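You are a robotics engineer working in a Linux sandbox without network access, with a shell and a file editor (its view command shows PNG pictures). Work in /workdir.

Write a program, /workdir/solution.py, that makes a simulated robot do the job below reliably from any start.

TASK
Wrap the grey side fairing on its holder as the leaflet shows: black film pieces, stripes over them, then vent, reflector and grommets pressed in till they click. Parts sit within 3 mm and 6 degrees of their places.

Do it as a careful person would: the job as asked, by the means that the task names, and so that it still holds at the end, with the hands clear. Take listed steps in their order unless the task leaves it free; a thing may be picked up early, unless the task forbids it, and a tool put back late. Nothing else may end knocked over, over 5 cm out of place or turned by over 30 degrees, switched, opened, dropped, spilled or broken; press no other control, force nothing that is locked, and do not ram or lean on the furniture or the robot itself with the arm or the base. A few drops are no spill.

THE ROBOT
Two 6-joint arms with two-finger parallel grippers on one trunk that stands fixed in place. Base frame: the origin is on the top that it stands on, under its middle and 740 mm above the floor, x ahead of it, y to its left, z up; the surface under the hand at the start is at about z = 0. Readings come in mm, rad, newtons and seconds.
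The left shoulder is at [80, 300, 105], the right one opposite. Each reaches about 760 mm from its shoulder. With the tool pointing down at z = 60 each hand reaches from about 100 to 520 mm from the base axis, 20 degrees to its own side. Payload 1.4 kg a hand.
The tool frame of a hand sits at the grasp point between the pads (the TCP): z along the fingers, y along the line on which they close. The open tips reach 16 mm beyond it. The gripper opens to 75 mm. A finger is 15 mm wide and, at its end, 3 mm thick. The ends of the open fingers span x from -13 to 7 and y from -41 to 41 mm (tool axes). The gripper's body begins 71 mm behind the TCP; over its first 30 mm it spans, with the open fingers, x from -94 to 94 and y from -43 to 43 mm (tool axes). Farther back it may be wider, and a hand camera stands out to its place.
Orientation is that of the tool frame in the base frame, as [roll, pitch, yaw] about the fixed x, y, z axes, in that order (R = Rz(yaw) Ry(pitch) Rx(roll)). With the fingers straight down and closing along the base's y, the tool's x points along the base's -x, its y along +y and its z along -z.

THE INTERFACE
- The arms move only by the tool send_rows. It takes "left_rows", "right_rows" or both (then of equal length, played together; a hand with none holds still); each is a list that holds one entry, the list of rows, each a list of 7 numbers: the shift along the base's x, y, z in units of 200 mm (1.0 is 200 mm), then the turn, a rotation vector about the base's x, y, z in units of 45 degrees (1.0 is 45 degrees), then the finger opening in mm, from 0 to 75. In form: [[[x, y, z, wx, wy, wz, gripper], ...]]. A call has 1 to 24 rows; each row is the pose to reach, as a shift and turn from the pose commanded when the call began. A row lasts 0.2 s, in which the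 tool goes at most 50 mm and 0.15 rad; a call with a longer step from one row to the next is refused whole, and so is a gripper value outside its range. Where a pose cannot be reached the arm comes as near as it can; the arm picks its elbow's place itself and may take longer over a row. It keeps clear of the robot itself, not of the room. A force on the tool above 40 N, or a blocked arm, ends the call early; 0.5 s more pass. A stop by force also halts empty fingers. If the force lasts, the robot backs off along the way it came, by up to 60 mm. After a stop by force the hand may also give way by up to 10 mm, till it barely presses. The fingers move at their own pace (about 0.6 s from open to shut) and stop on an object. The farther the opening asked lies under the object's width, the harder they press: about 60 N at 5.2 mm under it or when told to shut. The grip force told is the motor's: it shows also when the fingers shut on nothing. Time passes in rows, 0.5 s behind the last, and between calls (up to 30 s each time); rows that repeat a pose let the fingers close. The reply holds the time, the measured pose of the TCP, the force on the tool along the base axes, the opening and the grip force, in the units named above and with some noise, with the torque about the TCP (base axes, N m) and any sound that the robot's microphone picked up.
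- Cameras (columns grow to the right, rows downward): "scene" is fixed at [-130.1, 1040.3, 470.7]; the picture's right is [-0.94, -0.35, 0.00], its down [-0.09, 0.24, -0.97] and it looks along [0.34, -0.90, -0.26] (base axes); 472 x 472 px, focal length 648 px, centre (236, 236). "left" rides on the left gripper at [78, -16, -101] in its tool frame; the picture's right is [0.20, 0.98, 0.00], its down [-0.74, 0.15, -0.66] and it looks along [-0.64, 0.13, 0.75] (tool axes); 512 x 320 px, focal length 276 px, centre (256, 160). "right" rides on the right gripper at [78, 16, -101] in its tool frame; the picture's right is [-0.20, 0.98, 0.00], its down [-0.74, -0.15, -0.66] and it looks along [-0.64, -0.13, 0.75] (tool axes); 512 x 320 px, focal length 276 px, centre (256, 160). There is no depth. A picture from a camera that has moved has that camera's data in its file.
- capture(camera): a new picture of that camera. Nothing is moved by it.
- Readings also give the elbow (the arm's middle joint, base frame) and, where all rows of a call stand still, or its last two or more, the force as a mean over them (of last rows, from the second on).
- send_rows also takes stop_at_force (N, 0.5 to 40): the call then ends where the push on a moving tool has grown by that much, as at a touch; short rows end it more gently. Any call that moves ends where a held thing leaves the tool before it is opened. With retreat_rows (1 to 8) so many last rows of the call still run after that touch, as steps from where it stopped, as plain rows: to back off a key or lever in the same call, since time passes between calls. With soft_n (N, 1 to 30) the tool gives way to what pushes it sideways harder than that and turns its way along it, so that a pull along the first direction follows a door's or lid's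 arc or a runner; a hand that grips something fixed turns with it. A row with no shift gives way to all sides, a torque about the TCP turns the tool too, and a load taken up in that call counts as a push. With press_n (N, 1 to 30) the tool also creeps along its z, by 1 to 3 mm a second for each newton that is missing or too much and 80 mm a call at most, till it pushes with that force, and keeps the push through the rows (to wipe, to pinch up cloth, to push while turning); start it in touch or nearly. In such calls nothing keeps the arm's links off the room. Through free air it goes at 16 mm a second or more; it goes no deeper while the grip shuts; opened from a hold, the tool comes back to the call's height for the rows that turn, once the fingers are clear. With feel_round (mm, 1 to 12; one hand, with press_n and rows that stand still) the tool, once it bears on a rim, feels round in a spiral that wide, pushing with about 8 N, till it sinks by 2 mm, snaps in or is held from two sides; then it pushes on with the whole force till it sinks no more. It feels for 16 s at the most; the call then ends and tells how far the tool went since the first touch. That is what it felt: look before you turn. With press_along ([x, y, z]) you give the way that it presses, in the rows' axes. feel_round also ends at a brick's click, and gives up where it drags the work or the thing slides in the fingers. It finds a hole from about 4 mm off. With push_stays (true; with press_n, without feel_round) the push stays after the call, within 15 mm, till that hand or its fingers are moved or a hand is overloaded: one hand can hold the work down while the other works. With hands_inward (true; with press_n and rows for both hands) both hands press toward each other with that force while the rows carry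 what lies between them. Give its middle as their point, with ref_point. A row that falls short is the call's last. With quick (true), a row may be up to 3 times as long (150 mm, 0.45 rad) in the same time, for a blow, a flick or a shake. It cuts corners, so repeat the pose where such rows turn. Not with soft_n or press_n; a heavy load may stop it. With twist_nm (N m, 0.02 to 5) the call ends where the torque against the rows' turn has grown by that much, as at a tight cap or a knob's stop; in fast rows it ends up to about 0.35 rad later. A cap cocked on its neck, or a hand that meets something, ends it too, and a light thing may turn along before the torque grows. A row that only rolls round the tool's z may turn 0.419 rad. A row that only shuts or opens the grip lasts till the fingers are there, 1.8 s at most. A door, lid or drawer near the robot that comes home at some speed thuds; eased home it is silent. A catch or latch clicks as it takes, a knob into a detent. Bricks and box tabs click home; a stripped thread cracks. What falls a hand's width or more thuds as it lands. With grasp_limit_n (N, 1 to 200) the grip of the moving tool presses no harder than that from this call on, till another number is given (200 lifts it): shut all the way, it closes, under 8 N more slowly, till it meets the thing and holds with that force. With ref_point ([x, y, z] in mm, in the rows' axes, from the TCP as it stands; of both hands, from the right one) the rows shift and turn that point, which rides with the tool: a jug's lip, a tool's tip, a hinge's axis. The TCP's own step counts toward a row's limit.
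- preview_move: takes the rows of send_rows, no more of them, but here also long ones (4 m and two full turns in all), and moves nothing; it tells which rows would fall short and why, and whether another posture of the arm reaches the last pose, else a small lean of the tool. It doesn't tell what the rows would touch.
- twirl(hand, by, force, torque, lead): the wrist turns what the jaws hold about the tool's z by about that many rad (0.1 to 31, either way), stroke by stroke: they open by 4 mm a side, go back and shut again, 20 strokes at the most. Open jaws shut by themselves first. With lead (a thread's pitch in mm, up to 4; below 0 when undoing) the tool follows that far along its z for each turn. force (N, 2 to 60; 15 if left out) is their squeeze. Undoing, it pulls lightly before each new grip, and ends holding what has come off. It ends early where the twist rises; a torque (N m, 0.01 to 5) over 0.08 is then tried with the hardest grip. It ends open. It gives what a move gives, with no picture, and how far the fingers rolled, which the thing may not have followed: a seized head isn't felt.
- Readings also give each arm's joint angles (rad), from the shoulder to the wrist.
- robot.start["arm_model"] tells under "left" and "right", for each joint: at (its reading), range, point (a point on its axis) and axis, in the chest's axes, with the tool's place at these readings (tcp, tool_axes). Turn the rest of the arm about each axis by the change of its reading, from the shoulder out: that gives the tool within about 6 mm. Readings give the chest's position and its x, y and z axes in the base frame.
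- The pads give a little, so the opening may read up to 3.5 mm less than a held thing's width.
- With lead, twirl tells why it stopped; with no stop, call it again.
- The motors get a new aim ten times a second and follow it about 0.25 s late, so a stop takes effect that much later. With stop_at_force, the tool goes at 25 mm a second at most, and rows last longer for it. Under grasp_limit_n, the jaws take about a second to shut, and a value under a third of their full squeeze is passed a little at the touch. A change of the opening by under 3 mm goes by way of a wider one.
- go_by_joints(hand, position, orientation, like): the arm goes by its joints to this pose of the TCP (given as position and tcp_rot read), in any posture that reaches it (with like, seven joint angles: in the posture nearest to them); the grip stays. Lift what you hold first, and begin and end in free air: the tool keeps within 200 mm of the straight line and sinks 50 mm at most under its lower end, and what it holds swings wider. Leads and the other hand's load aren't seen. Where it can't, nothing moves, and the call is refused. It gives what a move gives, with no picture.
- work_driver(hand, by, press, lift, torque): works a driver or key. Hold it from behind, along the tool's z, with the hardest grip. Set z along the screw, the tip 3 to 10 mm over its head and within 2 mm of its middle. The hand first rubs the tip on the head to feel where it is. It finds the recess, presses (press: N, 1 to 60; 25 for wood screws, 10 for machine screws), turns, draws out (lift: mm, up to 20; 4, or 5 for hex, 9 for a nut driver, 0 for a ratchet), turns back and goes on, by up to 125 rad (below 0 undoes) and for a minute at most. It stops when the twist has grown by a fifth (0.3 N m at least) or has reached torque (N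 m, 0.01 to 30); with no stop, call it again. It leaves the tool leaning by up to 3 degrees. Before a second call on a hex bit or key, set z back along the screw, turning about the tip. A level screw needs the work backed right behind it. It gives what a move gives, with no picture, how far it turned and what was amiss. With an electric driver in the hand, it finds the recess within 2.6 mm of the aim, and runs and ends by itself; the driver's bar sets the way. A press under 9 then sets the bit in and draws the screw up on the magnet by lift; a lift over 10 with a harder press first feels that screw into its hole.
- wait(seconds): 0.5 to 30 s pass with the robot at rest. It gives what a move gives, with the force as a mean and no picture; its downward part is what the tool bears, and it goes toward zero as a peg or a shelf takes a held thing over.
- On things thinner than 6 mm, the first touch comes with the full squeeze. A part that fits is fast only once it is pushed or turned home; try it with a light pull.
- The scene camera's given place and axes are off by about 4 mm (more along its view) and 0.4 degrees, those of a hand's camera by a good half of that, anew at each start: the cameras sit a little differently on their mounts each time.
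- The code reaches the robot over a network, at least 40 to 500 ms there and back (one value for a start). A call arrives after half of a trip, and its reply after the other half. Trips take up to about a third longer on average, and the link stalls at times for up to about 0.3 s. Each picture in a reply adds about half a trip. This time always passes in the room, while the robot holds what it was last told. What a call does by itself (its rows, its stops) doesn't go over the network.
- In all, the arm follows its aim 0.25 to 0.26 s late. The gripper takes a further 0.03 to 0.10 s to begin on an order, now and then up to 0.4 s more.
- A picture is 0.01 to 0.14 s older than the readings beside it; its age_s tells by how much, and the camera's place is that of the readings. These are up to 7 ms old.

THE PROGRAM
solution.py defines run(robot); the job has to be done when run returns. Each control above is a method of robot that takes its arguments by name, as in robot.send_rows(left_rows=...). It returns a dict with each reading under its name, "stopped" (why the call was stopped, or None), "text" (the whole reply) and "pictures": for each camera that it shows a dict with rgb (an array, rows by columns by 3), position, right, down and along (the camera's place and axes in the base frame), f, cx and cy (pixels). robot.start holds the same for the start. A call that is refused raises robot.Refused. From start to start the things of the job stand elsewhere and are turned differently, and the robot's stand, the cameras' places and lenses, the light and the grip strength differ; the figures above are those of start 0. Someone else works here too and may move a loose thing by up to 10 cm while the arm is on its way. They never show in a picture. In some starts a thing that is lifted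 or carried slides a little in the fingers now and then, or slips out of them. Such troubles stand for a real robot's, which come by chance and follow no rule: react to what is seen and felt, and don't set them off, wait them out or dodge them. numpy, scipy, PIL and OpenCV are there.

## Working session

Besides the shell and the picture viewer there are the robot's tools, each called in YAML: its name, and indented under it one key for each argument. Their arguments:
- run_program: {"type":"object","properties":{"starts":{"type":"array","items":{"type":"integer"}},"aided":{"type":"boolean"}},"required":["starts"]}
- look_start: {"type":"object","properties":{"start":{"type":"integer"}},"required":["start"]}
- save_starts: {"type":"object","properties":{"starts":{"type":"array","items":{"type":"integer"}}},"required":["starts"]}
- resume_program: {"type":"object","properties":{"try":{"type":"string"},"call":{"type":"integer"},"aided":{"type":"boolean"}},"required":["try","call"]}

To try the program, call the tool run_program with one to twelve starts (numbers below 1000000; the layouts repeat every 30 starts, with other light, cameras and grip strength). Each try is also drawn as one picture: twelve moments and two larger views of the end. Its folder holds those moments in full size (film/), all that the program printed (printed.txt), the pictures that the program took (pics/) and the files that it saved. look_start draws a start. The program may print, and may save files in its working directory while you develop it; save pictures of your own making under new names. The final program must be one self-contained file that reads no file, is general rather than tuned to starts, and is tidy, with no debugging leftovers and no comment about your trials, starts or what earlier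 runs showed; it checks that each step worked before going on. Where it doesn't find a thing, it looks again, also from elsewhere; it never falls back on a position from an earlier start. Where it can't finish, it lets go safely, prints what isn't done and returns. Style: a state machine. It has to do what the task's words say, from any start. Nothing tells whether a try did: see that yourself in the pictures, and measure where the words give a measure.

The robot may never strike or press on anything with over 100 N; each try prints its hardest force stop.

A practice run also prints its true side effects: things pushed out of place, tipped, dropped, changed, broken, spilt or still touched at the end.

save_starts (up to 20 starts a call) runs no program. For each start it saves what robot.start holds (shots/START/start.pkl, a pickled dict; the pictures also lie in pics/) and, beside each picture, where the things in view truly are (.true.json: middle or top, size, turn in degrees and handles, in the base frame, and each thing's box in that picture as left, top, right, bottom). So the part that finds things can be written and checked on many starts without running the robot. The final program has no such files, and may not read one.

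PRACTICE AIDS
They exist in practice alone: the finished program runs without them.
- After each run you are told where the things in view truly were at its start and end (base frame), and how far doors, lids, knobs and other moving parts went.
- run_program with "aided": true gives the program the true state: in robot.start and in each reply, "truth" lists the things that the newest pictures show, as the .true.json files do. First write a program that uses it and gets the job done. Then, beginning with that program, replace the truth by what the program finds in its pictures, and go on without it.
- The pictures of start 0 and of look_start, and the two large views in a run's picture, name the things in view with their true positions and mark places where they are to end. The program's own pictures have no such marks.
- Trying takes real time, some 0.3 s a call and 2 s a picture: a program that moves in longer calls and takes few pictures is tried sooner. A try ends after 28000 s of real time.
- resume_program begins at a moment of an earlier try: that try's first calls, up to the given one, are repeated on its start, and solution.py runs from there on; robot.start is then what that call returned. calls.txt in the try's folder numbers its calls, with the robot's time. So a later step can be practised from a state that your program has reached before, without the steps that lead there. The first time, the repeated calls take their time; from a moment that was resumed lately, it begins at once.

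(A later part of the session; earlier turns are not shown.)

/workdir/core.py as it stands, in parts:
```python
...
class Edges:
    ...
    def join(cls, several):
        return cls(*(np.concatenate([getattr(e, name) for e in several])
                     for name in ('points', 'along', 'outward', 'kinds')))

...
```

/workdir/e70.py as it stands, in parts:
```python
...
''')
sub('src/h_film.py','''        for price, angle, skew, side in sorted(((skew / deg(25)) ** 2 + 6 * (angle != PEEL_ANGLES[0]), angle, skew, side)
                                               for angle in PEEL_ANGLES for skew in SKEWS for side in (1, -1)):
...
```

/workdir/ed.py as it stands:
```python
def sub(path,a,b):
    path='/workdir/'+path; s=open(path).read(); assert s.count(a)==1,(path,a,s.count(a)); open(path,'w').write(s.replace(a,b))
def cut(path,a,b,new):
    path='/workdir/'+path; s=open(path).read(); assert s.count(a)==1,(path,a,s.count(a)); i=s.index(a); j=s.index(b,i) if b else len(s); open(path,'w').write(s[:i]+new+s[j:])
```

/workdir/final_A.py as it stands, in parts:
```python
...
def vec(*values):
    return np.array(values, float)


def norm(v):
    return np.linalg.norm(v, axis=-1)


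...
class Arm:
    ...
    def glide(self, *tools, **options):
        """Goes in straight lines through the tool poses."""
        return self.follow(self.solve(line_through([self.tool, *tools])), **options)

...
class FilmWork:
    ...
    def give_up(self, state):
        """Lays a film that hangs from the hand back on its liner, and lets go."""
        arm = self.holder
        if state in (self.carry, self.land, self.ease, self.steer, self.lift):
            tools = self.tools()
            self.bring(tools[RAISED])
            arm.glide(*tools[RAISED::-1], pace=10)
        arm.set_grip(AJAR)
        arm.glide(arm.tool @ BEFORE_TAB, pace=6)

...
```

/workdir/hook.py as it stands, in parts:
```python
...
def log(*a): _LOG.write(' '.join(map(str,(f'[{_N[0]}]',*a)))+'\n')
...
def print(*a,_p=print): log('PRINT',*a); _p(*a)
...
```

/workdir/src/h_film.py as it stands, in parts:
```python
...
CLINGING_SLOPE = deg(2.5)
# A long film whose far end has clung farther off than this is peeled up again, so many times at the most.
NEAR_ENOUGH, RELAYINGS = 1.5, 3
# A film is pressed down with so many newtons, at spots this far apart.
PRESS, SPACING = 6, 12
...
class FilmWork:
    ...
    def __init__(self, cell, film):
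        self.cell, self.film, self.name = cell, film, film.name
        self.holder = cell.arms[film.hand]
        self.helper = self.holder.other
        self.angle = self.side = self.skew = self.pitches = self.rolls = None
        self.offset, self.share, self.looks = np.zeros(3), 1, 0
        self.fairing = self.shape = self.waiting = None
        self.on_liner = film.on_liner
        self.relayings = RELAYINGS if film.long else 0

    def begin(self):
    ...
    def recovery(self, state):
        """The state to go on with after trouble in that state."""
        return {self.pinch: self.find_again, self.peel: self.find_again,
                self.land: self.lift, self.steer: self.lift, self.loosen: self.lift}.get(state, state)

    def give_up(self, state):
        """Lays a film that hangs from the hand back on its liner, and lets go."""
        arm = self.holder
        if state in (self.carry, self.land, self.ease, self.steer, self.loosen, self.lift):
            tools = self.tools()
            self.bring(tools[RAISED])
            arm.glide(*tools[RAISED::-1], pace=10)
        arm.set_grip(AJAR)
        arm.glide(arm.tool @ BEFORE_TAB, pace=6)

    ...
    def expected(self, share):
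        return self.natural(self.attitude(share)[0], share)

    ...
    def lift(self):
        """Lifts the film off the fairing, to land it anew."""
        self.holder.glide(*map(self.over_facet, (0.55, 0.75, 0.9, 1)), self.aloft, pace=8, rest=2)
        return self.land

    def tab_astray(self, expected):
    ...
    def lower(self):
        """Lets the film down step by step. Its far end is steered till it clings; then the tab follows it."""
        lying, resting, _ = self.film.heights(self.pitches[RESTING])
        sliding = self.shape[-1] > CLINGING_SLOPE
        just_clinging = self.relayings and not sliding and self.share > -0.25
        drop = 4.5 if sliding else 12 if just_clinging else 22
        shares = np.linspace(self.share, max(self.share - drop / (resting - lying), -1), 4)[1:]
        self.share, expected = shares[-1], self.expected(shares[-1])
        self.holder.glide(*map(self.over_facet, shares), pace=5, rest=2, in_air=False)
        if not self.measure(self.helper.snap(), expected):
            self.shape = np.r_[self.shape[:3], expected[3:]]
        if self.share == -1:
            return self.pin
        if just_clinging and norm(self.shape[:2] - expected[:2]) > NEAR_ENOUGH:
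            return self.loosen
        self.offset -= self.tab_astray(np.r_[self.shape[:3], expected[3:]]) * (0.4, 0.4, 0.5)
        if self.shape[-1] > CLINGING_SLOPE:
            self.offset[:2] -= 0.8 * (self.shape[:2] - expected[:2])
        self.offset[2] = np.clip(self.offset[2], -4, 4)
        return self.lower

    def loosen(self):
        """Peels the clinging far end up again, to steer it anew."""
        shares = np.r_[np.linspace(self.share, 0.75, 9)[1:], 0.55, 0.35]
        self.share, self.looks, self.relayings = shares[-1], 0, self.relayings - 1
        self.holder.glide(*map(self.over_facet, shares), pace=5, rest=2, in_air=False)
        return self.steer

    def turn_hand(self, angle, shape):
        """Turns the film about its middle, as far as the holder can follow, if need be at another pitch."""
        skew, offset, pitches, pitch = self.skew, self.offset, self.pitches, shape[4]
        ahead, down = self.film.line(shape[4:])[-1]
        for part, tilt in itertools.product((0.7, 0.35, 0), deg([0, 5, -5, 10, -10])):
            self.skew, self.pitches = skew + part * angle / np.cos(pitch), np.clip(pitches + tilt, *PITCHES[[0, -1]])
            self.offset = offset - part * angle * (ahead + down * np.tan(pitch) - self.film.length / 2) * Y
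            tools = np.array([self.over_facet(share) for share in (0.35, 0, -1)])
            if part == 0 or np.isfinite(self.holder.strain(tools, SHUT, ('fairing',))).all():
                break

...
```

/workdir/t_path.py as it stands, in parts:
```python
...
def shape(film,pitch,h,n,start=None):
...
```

```bash
cd /workdir && python3 - <<'E'
import glob,re,ast
for d in sorted(glob.glob('runs/071_*')):
    out=[]
    for l in open(d+'/log.txt'):
        if 'RES' in l:
            t=ast.literal_eval(l[l.index(' [',8)+1:]) if ' [(' in l else []
            f=[x for x in t if x[0].startswith('grey')]
            out.append(f'{f[0][1][0]:.0f},{f[0][1][1]:.0f},t{f[0][3]},z{f[0][4][1]:.0f}' if f else '-')
    print(d[5:],' '.join(out))
E
grep -h -E "^\[[0-9]+\] dab|STATE (smooth|check)" runs/071_start13/log.txt runs/071_start50/log.txt | cut -c1-200; tail -30 runs/071_start12/log.txt | cut -c1-200
```

```text
071_start1051 318,59,t0,z42 318,59,t0,z42 318,59,t0,z42 318,59,t0,z42 318,59,t0,z42 318,59,t0,z42 318,59,t0,z42 317,60,t0,z42 317,60,t0,z42
071_start12 318,9,t0,z42 318,9,t0,z42 318,9,t0,z42 318,9,t0,z42 318,9,t0,z42 318,9,t0,z42 317,9,t0,z42 318,9,t0,z42
071_start13 318,9,t0,z42 318,9,t0,z42 318,9,t0,z42 318,9,t0,z42 318,9,t0,z42 318,9,t0,z42 318,8,t0,z42 318,9,t0,z42 318,9,t0,z42
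071_start14 318,-41,t0,z42 318,-42,t0,z42 317,-42,t0,z42 317,-42,t0,z42 317,-42,t0,z42 317,-42,t0,z42 318,-41,t0,z42 318,-41,t0,z42
071_start15 318,-141,t0,z42 318,-141,t0,z42 318,-141,t0,z42 318,-141,t0,z42 318,-141,t0,z42 318,-141,t0,z42 318,-141,t0,z42 318,-141,t0,z42
071_start16 318,-91,t0,z42 318,-91,t0,z42 318,-91,t0,z42 318,-91,t0,z42 318,-91,t0,z42 318,-91,t0,z42 318,-91,t0,z42 318,-91,t0,z42
071_start17 318,9,t0,z42 317,9,t0,z42 317,8,t0,z42 317,8,t0,z42 317,8,t0,z42 317,8,t0,z42 318,9,t0,z42 318,9,t0,z42
071_start18 318,-41,t0,z42 318,-41,t0,z42 318,-42,t0,z42 318,-42,t0,z42 318,-42,t0,z42 318,-42,t0,z42 318,-41,t0,z42 318,-42,t0,z42
071_start19 318,-41,t0,z42 318,-42,t0,z42 318,-42,t0,z42 318,-42,t0,z42 318,-42,t0,z42 318,-42,t0,z42 318,-41,t0,z42 318,-41,t0,z42
071_start50 267,-141,t0,z42 267,-140,t0,z42 267,-140,t0,z42 267,-140,t0,z42 267,-140,t0,z42 267,-140,t0,z42 267,-140,t0,z42 267,-140,t0,z42
071_start51 317,-91,t0,z42 317,-90,t0,z42 317,-90,t0,z42 317,-90,t0,z42 317,-90,t0,z42 317,-90,t0,z42 317,-90,t0,z42 317,-90,t0,z42
071_start52 318,-91,t0,z42 318,-90,t0,z42 318,-90,t0,z42 318,-90,t0,z42 318,-90,t0,z42 318,-90,t0,z42 317,-90,t0,z42 317,-90,t0,z42 317,-90,t0,z42
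[170] dab left 5 off [ 1.95 -0.6  -0.27] lean 0 force [-1.4 -0.6  6.5]
[175] STATE smooth long film t 294.7
[189] dab left 30 off [ 2.16 -1.85 -0.27] lean 0 force [-2.1 -0.9  6.3]
[190] STATE check long film t 350.9
[235] dab left 2 off [ 1.75 -1.7   0.08] lean 0 force [-2.3 -0.3  7.1]
[240] STATE smooth teal stripe t 429.1
[248] dab left 11 off [ 1.24 -1.64 -0.19] lean 0 force [-1.8  1.2  5.6]
[249] STATE check teal stripe t 454.6
[146] dab right 4 off [ 2.27 -3.72 -2.95] lean 15 force [-0.6 -1.   4.3]
[151] STATE smooth tapered film t 237.2
[165] dab right 27 off [ 3.61 -3.61 -3.66] lean 15 force [-0.3 -1.7  3.2]
[166] STATE check tapered film t 293.1
[207] dab right 2 off [ 2.5  -2.79 -2.28] lean 15 force [0.2 0.5 4.5]
[212] STATE smooth red stripe t 367.1
[220] dab right 9 off [ 3.17 -4.03 -3.34] lean 15 force [ 1.1 -0.9  4. ]
[221] STATE check red stripe t 393.6
[190] meas S-0.43 r4 tip  -1.3  -1.0 tab  -1.0   0.8  -1.1 hd -0.8 sl -1 off [1.5 5.4 3.5] skew 3 F
[192]    fit fit_fairing 138/189 [ 0.15  0.48 -0.09  0.02  0.05  0.31]
[192] meas S-0.70 r4 tip  -1.1  -1.0 tab  -0.7   0.4  -1.6 hd -0.9 sl -1 off [1.4 5.4 4. ] skew 3 F
[194]    fit fit_fairing 138/203 [ 0.22  0.21 -0.13  0.19  0.04 -0.23]
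[194] meas S-0.97 r4 tip  -0.8  -0.9 tab  -0.4   0.9  -0.2 hd -0.8 sl -1 off [1.2 5.7 4. ] skew 3 F
[196]    fit fit_fairing 139/203 [-0.97  0.21 -0.09  0.04  0.07 -0.22]
[196] meas S-1.00 r4 tip  -0.8  -1.0 tab  -0.5   1.0   0.0 hd -0.9 sl -1 off [1.1 5.9 4. ] skew 3 F
[196] STATE pin long film t 386.1
[203] dab left 5 off [ 3.18 -0.49 -1.3 ] lean 0 force [-2.1 -0.5  5.9]
[206] let_go lag [-0.97  2.5  -0.01] helper [ 5.87  3.09 -7.44]
[208] STATE smooth long film t 409.1
[224] dab left 30 off [ 2.22  0.89 -0.09] lean 0 force [-2.9 -0.4  5.2]
[225] STATE check long film t 470.3
[227]    fit fit_fairing 155/208 [ 0.71  1.14  0.62 -0.19 -0.08  0.3 ]
[227] FINAL long film x y deg [-0.28  0.72 -0.95] corner 3.1 col [0.2 0.2 0.3 0.  0.1 0.1 0.  0.  0.1]
[227] RES end [('long blac', [282.0, 21.0, 35.0], -91.0, 19, [27.0, 43.0]), ('grey side', [318.0, 9.0, 27.0], -90.0, 0, [12.0, 42.0])]
[227] STATE next_work  t 473.5
[227] PRINT Done: long film
[227] STATE begin teal stripe t 473.5
[227] STATE approach teal stripe t 473.5
[228] plan teal stripe pitch [35. 35. 35. 35. 35. 35. 35. 35.] roll [0. 0. 0. 0. 0. 0. 0. 0.] skew 0 side 1 angle 70
[230]    fit fit_block 108/109 [-1.1   2.95 -1.48 -0.61  0.31 -0.06]
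[230] see_block True moved [-0.77  3.87 -0.06] tool off [-18.96  -3.31  15.49]
[230] STATE pinch teal stripe t 487.5
[232]    fit fit_block 110/111 [-0.29  1.32 -0.01 -0.03 -0.07  0.26]
[232] see_block True moved [ 0.01  0.95 -0.07] tool off [-0.46 -0.28 -0.97]
[237] STATE peel teal stripe t 498.6
[239] WATCHDOG
[239] PRINT DEV WATCHDOG
[239] cpu 52.874688914
```

```bash
cd /workdir && sed -n '/STATE loosen/,$p' runs/071_start12/log.txt | grep -v "RES" | sed -n '20,95p' | cut -c1-170; ls runs/071_start12/pics/*.png | sed 's/.*\///; s/.png//' | tr '\n' ' '
```

```text
[123] measure FAILED
[125]    fit fit_fairing 75/108 [ 0.39  1.21  1.3   1.88 -0.13  0.31]
[125] measure FAILED
[127]    fit fit_fairing 177/215 [-0.44 -2.42 -0.94  0.94  0.43  0.  ]
[127] measure FAILED
[131]    fit fit_fairing 54/72 [-1.13  0.58  1.26  1.52 -0.03  0.35]
[131] meas S0.35 r1 tip  -4.5   0.3 tab  -4.5   1.7  -0.2 hd -1.0 sl 28 off [12.1  8.8  2.4] skew -2 F
[133]    fit fit_fairing 58/71 [-0.3   0.48 -0.64 -0.1   0.3   0.29]
[133] meas S0.35 r2 tip  -4.4   0.2 tab  -4.1  -1.2  -0.4 hd -1.7 sl 26 off [16.6  6.1  2.5] skew -1 F
[135]    fit fit_fairing 60/71 [ 0.28 -0.29 -0.44 -1.1  -0.17 -0.08]
[135] measure FAILED
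[138]    fit fit_fairing 76/109 [ 0.49  0.32 -0.26 -0.52 -0.14  0.34]
[138] measure FAILED
[140]    fit fit_fairing 87/114 [ 0.16  0.38  0.38 -0.48 -0.29  0.4 ]
[140] measure FAILED
[142]    fit fit_fairing 179/215 [ 0.08 -3.09 -1.68 -1.06  0.35 -0.01]
[142] measure FAILED
[145]    fit fit_fairing 61/72 [-1.06  0.82  0.93  0.39  0.04  0.63]
[145] meas S0.35 r3 tip  -4.5   0.4 tab  -5.2  -2.6  -1.8 hd -2.5 sl 24 off [20.9  1.5  2.7] skew 1 F
[147]    fit fit_fairing 48/70 [-0.05 -0.18  0.81 -1.07  0.51 -0.07]
[147] measure FAILED
[150]    fit fit_fairing 72/116 [-0.49 -0.15 -1.19 -0.4   0.03 -0.  ]
[150] meas S0.35 r4 tip  13.5  -8.3 tab  15.8 -11.6   2.0 hd  6.0 sl 27 off [25.4 -5.4  3.6] skew 3 F
[152]    fit fit_fairing 88/117 [-0.71  1.19 -0.52  0.24  0.24  0.3 ]
[152] meas S0.35 r5 tip   5.0   0.7 tab   9.8  15.5   4.0 hd -1.8 sl 31 off [11.4 18.6  2.6] skew -2 F
[154]    fit fit_fairing 84/116 [ 0.    0.35 -0.46  0.17  0.12  0.09]
[154] meas S0.35 r6 tip   3.4  -0.2 tab   4.0  11.0   0.7 hd -1.8 sl 30 off [ 6.3 13.2  0.6] skew -1 F
[156]    fit fit_fairing 85/117 [-0.   -0.09 -0.07  0.   -0.02 -0.08]
[156] meas S0.35 r7 tip   1.6  -2.7 tab   1.3   5.4  -0.0 hd -1.4 sl 29 off [2.8 8.8 0.2] skew 1 F
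[158]    fit fit_fairing 106/142 [-0.05 -0.56  0.64 -0.29 -0.04 -0.03]
[158] meas S0.00 r8 tip   1.7  -1.5 tab   0.3   5.2  -1.6 hd -1.5 sl 11 off [1.2 8.  0.3] skew 2 F
[160]    fit fit_fairing 107/142 [-0.09 -0.3   0.35 -0.17 -0.03 -0.01]
[160] meas S0.00 r9 tip  -2.0  -2.7 tab  -1.9   0.5  -0.4 hd -0.8 sl 11 off [0.2 5.8 1.1] skew 3 F
[162]    fit fit_fairing 110/142 [ 0.13  0.24 -0.32  0.12  0.02 -0.01]
[162] meas S0.00 r10 tip   1.1  -0.6 tab   0.1   2.9  -1.3 hd -0.7 sl 11 off [1.4 6.7 1.3] skew 3 F
[164]    fit fit_fairing 110/145 [-0.    0.01  0.1  -0.02  0.03 -0.01]
[164] meas S-0.06 r10 tip   0.4   0.1 tab   0.1   3.2  -0.3 hd -0.9 sl  9 off [1.4 6.7 1.3] skew 3 F
[166]    fit fit_fairing 114/149 [-0.16 -0.37  0.42 -0.22 -0.07 -0.  ]
[166] meas S-0.11 r10 tip  -2.7  -3.2 tab  -2.1   0.4  -0.8 hd -1.4 sl  3 off [1.2 5.1 1.4] skew 3 F
[168]    fit fit_fairing 122/156 [ 0.23 -0.38  0.07 -0.    0.04 -0.39]
[168] meas S-0.17 r10 tip  -2.2  -3.3 tab  -0.8   0.2  -1.6 hd -1.7 sl  0 off [3.2 5.7 1.8] skew 3 F
[170]    fit fit_fairing 135/170 [-0.1  -0.21 -0.1   0.03  0.    0.11]
[170] meas S-0.31 r10 tip  -2.6  -3.5 tab  -1.4   0.1  -1.2 hd -1.8 sl -0 off [2.7 5.8 2.6] skew 3 F
[170] STATE loosen long film t 337.2
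[174]    fit fit_fairing 85/112 [ 0.94 -0.44 -0.47  0.31 -0.03 -0.2 ]
[174] meas S0.35 r0 tip   0.2   0.5 tab  -0.3   2.2  -0.0 hd  2.0 sl 28 off [2.7 5.8 2.6] skew 3 F
[176]    fit fit_fairing 103/136 [ 0.05 -0.26  0.38 -0.24 -0.02 -0.05]
[176] meas S0.00 r1 tip   2.2  -0.2 tab   2.1   7.4  -0.1 hd -2.4 sl 13 off [ 2.4 10.6  2.6] skew 1 F
[178]    fit fit_fairing 96/136 [-0.03  0.49 -0.55  0.29  0.18  0.09]
[178] meas S0.00 r2 tip   0.7   0.0 tab   0.3   2.1  -0.4 hd -0.3 sl 12 off [1.1 5.8 2.7] skew 3 F
[180]    fit fit_fairing 95/135 [-0.02 -0.1   0.12 -0.04 -0.01 -0.01]
[180] meas S0.00 r3 tip  -0.7  -0.9 tab  -0.4   0.9  -0.6 hd -0.1 sl 10 off [0.6 5.5 2.9] skew 3 F
[182]    fit fit_fairing 99/135 [ 0.   -0.35  0.52 -0.21 -0.16 -0.12]
[182] meas S0.00 r4 tip   0.7   0.1 tab   0.1   2.3  -0.8 hd  0.0 sl 11 off [1.1 6.  3.1] skew 3 F
[184]    fit fit_fairing 107/140 [-0.03 -0.29  0.3  -0.16 -0.01 -0.  ]
[184] meas S-0.06 r4 tip   0.3  -1.0 tab  -0.2   1.5  -0.6 hd -0.2 sl  8 off [1.1 6.  3.1] skew 3 F
[186]    fit fit_fairing 112/142 [-0.1   0.13 -0.26  0.08  0.12  0.11]
[186] meas S-0.11 r4 tip  -0.3  -1.1 tab  -0.7   0.8  -0.1 hd -0.3 sl  5 off [1.  5.7 3.4] skew 3 F
[188]    fit fit_fairing 117/147 [ 0.04 -0.18  0.18 -0.1  -0.05 -0.06]
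[188] meas S-0.17 r4 tip  -0.2   0.3 tab  -0.2   2.5  -0.1 hd -0.6 sl  1 off [1.4 5.7 3.5] skew 3 F
[190]    fit fit_fairing 135/170 [-0.12 -0.02 -0.01  0.02  0.08  0.1 ]
[190] meas S-0.43 r4 tip  -1.3  -1.0 tab  -1.0   0.8  -1.1 hd -0.8 sl -1 off [1.5 5.4 3.5] skew 3 F
[192]    fit fit_fairing 138/189 [ 0.15  0.48 -0.09  0.02  0.05  0.31]
[192] meas S-0.70 r4 tip  -1.1  -1.0 tab  -0.7   0.4  -1.6 hd -0.9 sl -1 off [1.4 5.4 4. ] skew 3 F
[194]    fit fit_fairing 138/203 [ 0.22  0.21 -0.13  0.19  0.04 -0.23]
[194] meas S-0.97 r4 tip  -0.8  -0.9 tab  -0.4   0.9  -0.2 hd -0.8 sl -1 off [1.2 5.7 4. ] skew 3 F
[196]    fit fit_fairing 139/203 [-0.97  0.21 -0.09  0.04  0.07 -0.22]
[196] meas S-1.00 r4 tip  -0.8  -1.0 tab  -0.5   1.0   0.0 hd -0.9 sl -1 off [1.1 5.9 4. ] skew 3 F
[196] STATE pin long film t 386.1
[203] dab left 5 off [ 3.18 -0.49 -1.3 ] lean 0 force [-2.1 -0.5  5.9]
[206] let_go lag [-0.97  2.5  -0.01] helper [ 5.87  3.09 -7.44]
[208] STATE smooth long film t 409.1
[224] dab left 30 off [ 2.22  0.89 -0.09] lean 0 force [-2.9 -0.4  5.2]
[225] STATE check long film t 470.3
[227]    fit fit_fairing 155/208 [ 0.71  1.14  0.62 -0.19 -0.08  0.3 ]
[227] FINAL long film x y deg [-0.28  0.72 -0.95] corner 3.1 col [0.2 0.2 0.3 0.  0.1 0.1 0.  0.  0.1]
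000_left 000_right 000_scene 006_left 008_left 011_left 014_left 016_left 019_left 022_left 024_left 027_left 031_right 033_right 036_right 040_right 042_right 046_right 049_right 051_right 053_right 057_left 061_right 064_right 066_right 072_right 085_right 088_right 093_left 095_left 098_left 100_left 102_left 105_left 107_left 109_left 111_left 114_left 116_left 118_left 120_left 124_left 128_left 129_left 131_left 133_left 135_left 138_left 140_left 145_left 148_left 150_left 152_left 154_left 159_left 161_left 164_left 167_left 170_left 172_left 176_left 178_left 181_left 184_left 186_left 188_left 190_left 192_left 194_left 197_left 199_left 201_left 203_left 208_left 210_left 212_left 214_left 216_left 219_left 221_left 223_left 225_left 227_left 229_left 231_left 240_right 243_right 266_left 270_right 272_right 277_right 
```

```bash
cd /workdir && grep -n "in_air" src/e_robot.py && sed -n '/def glide/,/def settle/p' src/e_robot.py | head -60 && python3 - <<'E'
from ed import sub,cut
p='src/h_film.py'
sub(p,'''# A long film whose far end has clung farther off than this is peeled up again, so many times at the most.
NEAR_ENOUGH, RELAYINGS = 1.5, 3
''','''# A long film whose far end clings farther off than this is landed anew, with more leeway each time.
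LEEWAYS = (1.6, 1.9, 2.2)
# It moves on by this much while the rest of it is laid.
SETTLING = vec(0.5, 0)
''')
sub(p,'''        self.relayings = RELAYINGS if film.long else 0
''','''        self.leeways = LEEWAYS if film.long else ()
''')
sub(p,'just_clinging = self.relayings and','just_clinging = self.leeways and')
sub(p,'''        if just_clinging and norm(self.shape[:2] - expected[:2]) > NEAR_ENOUGH:
            return self.loosen
''','''        if just_clinging and norm(self.shape[:2] + SETTLING - expected[:2]) > self.leeways[0]:
            self.leeways = self.leeways[1:]
            return self.lift
''')
cut(p,'    def loosen(self):','    def turn_hand(self','')
sub(p,'self.steer, self.loosen, self.lift):','self.steer, self.lift):')
sub(p,', self.loosen: self.lift}','}')
sub(p,'''        self.holder.glide(*map(self.over_facet, (0.55, 0.75, 0.9, 1)), self.aloft, pace=8, rest=2)
        return self.land
''','''        way = map(self.over_facet, np.linspace(self.share, 1, 9)[1:])
        self.holder.glide(*way, self.aloft, pace=6, rest=5, in_air=False)
        return self.land
''')
E
python3 build.py final && python3 smoke.py && diff final_A.py solution.py; awk 'length>120' solution.py | wc -l
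```

```text
214:    def play(self, path, grip=None, in_air=True, **options):
225:        if done and in_air:
362:        return self.play(np.tile(self.q + self.give(self.q, force), (rows, 1)), in_air=False)
370:            self.follow(self.solve(shift(share * way) @ tool)[None], pace=5, rest=2, in_air=False)
    def glide(self, *tools, **options):
        """Goes in straight lines through the tool poses."""
        return self.follow(self.solve(line_through([self.tool, *tools])), **options)

    def travel(self, tool, grip=None, **options):
        """Goes to the tool pose by a free way."""
        widest = max(self.opening, self.grip if grip is None else grip)
        if not self.follow(self.route(self.solve(tool), widest), grip=grip, **options):
            raise Trouble(f'the {self.hand} arm was stopped on its way')

    def settle(self, tool, within, tries=4):
smoke ok after 13 calls
559c559
<         self.broad = np.ptp(self.outline[:, 1]) > 55
---
>         self.broad, self.long = np.ptp(self.outline[:, 1]) > 55, self.length > 130
1579a1580,1583
> # A long film whose far end clings farther off than this is landed anew, with more leeway each time.
> LEEWAYS = (1.6, 1.9, 2.2)
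> # It moves on by this much while the rest of it is laid.
> SETTLING = vec(0.5, 0)
1625a1630
>         self.leeways = LEEWAYS if film.long else ()
1874c1879,1880
<         self.holder.glide(*map(self.over_facet, (0.55, 0.75, 0.9, 1)), self.aloft, pace=8, rest=2)
---
>         way = map(self.over_facet, np.linspace(self.share, 1, 9)[1:])
>         self.holder.glide(*way, self.aloft, pace=6, rest=5, in_air=False)
1907c1913,1915
<         drop = 4.5 if self.shape[-1] > CLINGING_SLOPE else 22
---
>         sliding = self.shape[-1] > CLINGING_SLOPE
>         just_clinging = self.leeways and not sliding and self.share > -0.25
>         drop = 4.5 if sliding else 12 if just_clinging else 22
1914a1923,1925
>         if just_clinging and norm(self.shape[:2] + SETTLING - expected[:2]) > self.leeways[0]:
>             self.leeways = self.leeways[1:]
>             return self.lift
1979c1990
<         self.waiting = [self.film.spots(SPACING, 4.5)[::-1]]
---
>         self.waiting = [np.vstack([self.film.spots(SPACING, 4.5)[::-1], *self.tabs_beneath()])]
1980a1992,1998
> 
>     def tabs_beneath(self):
>         """Spots on the tab of the film under a stripe, which may spring up while the stripe is laid."""
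>         for film in FILMS:
>             if film.facet == self.film.facet and film.name in self.cell.done:
>                 spots = film.spots(SPACING, 4.5)[::-1]
>                 yield apply(inv(self.lying) @ self.cell.done[film.name], spots[spots[:, 0] < film.joints[1] + 8])
0
```

```bash
cd /workdir && cp solution.py final_B.py && rm -rf src_B && cp -r src src_B
```

```text
(no output)
```

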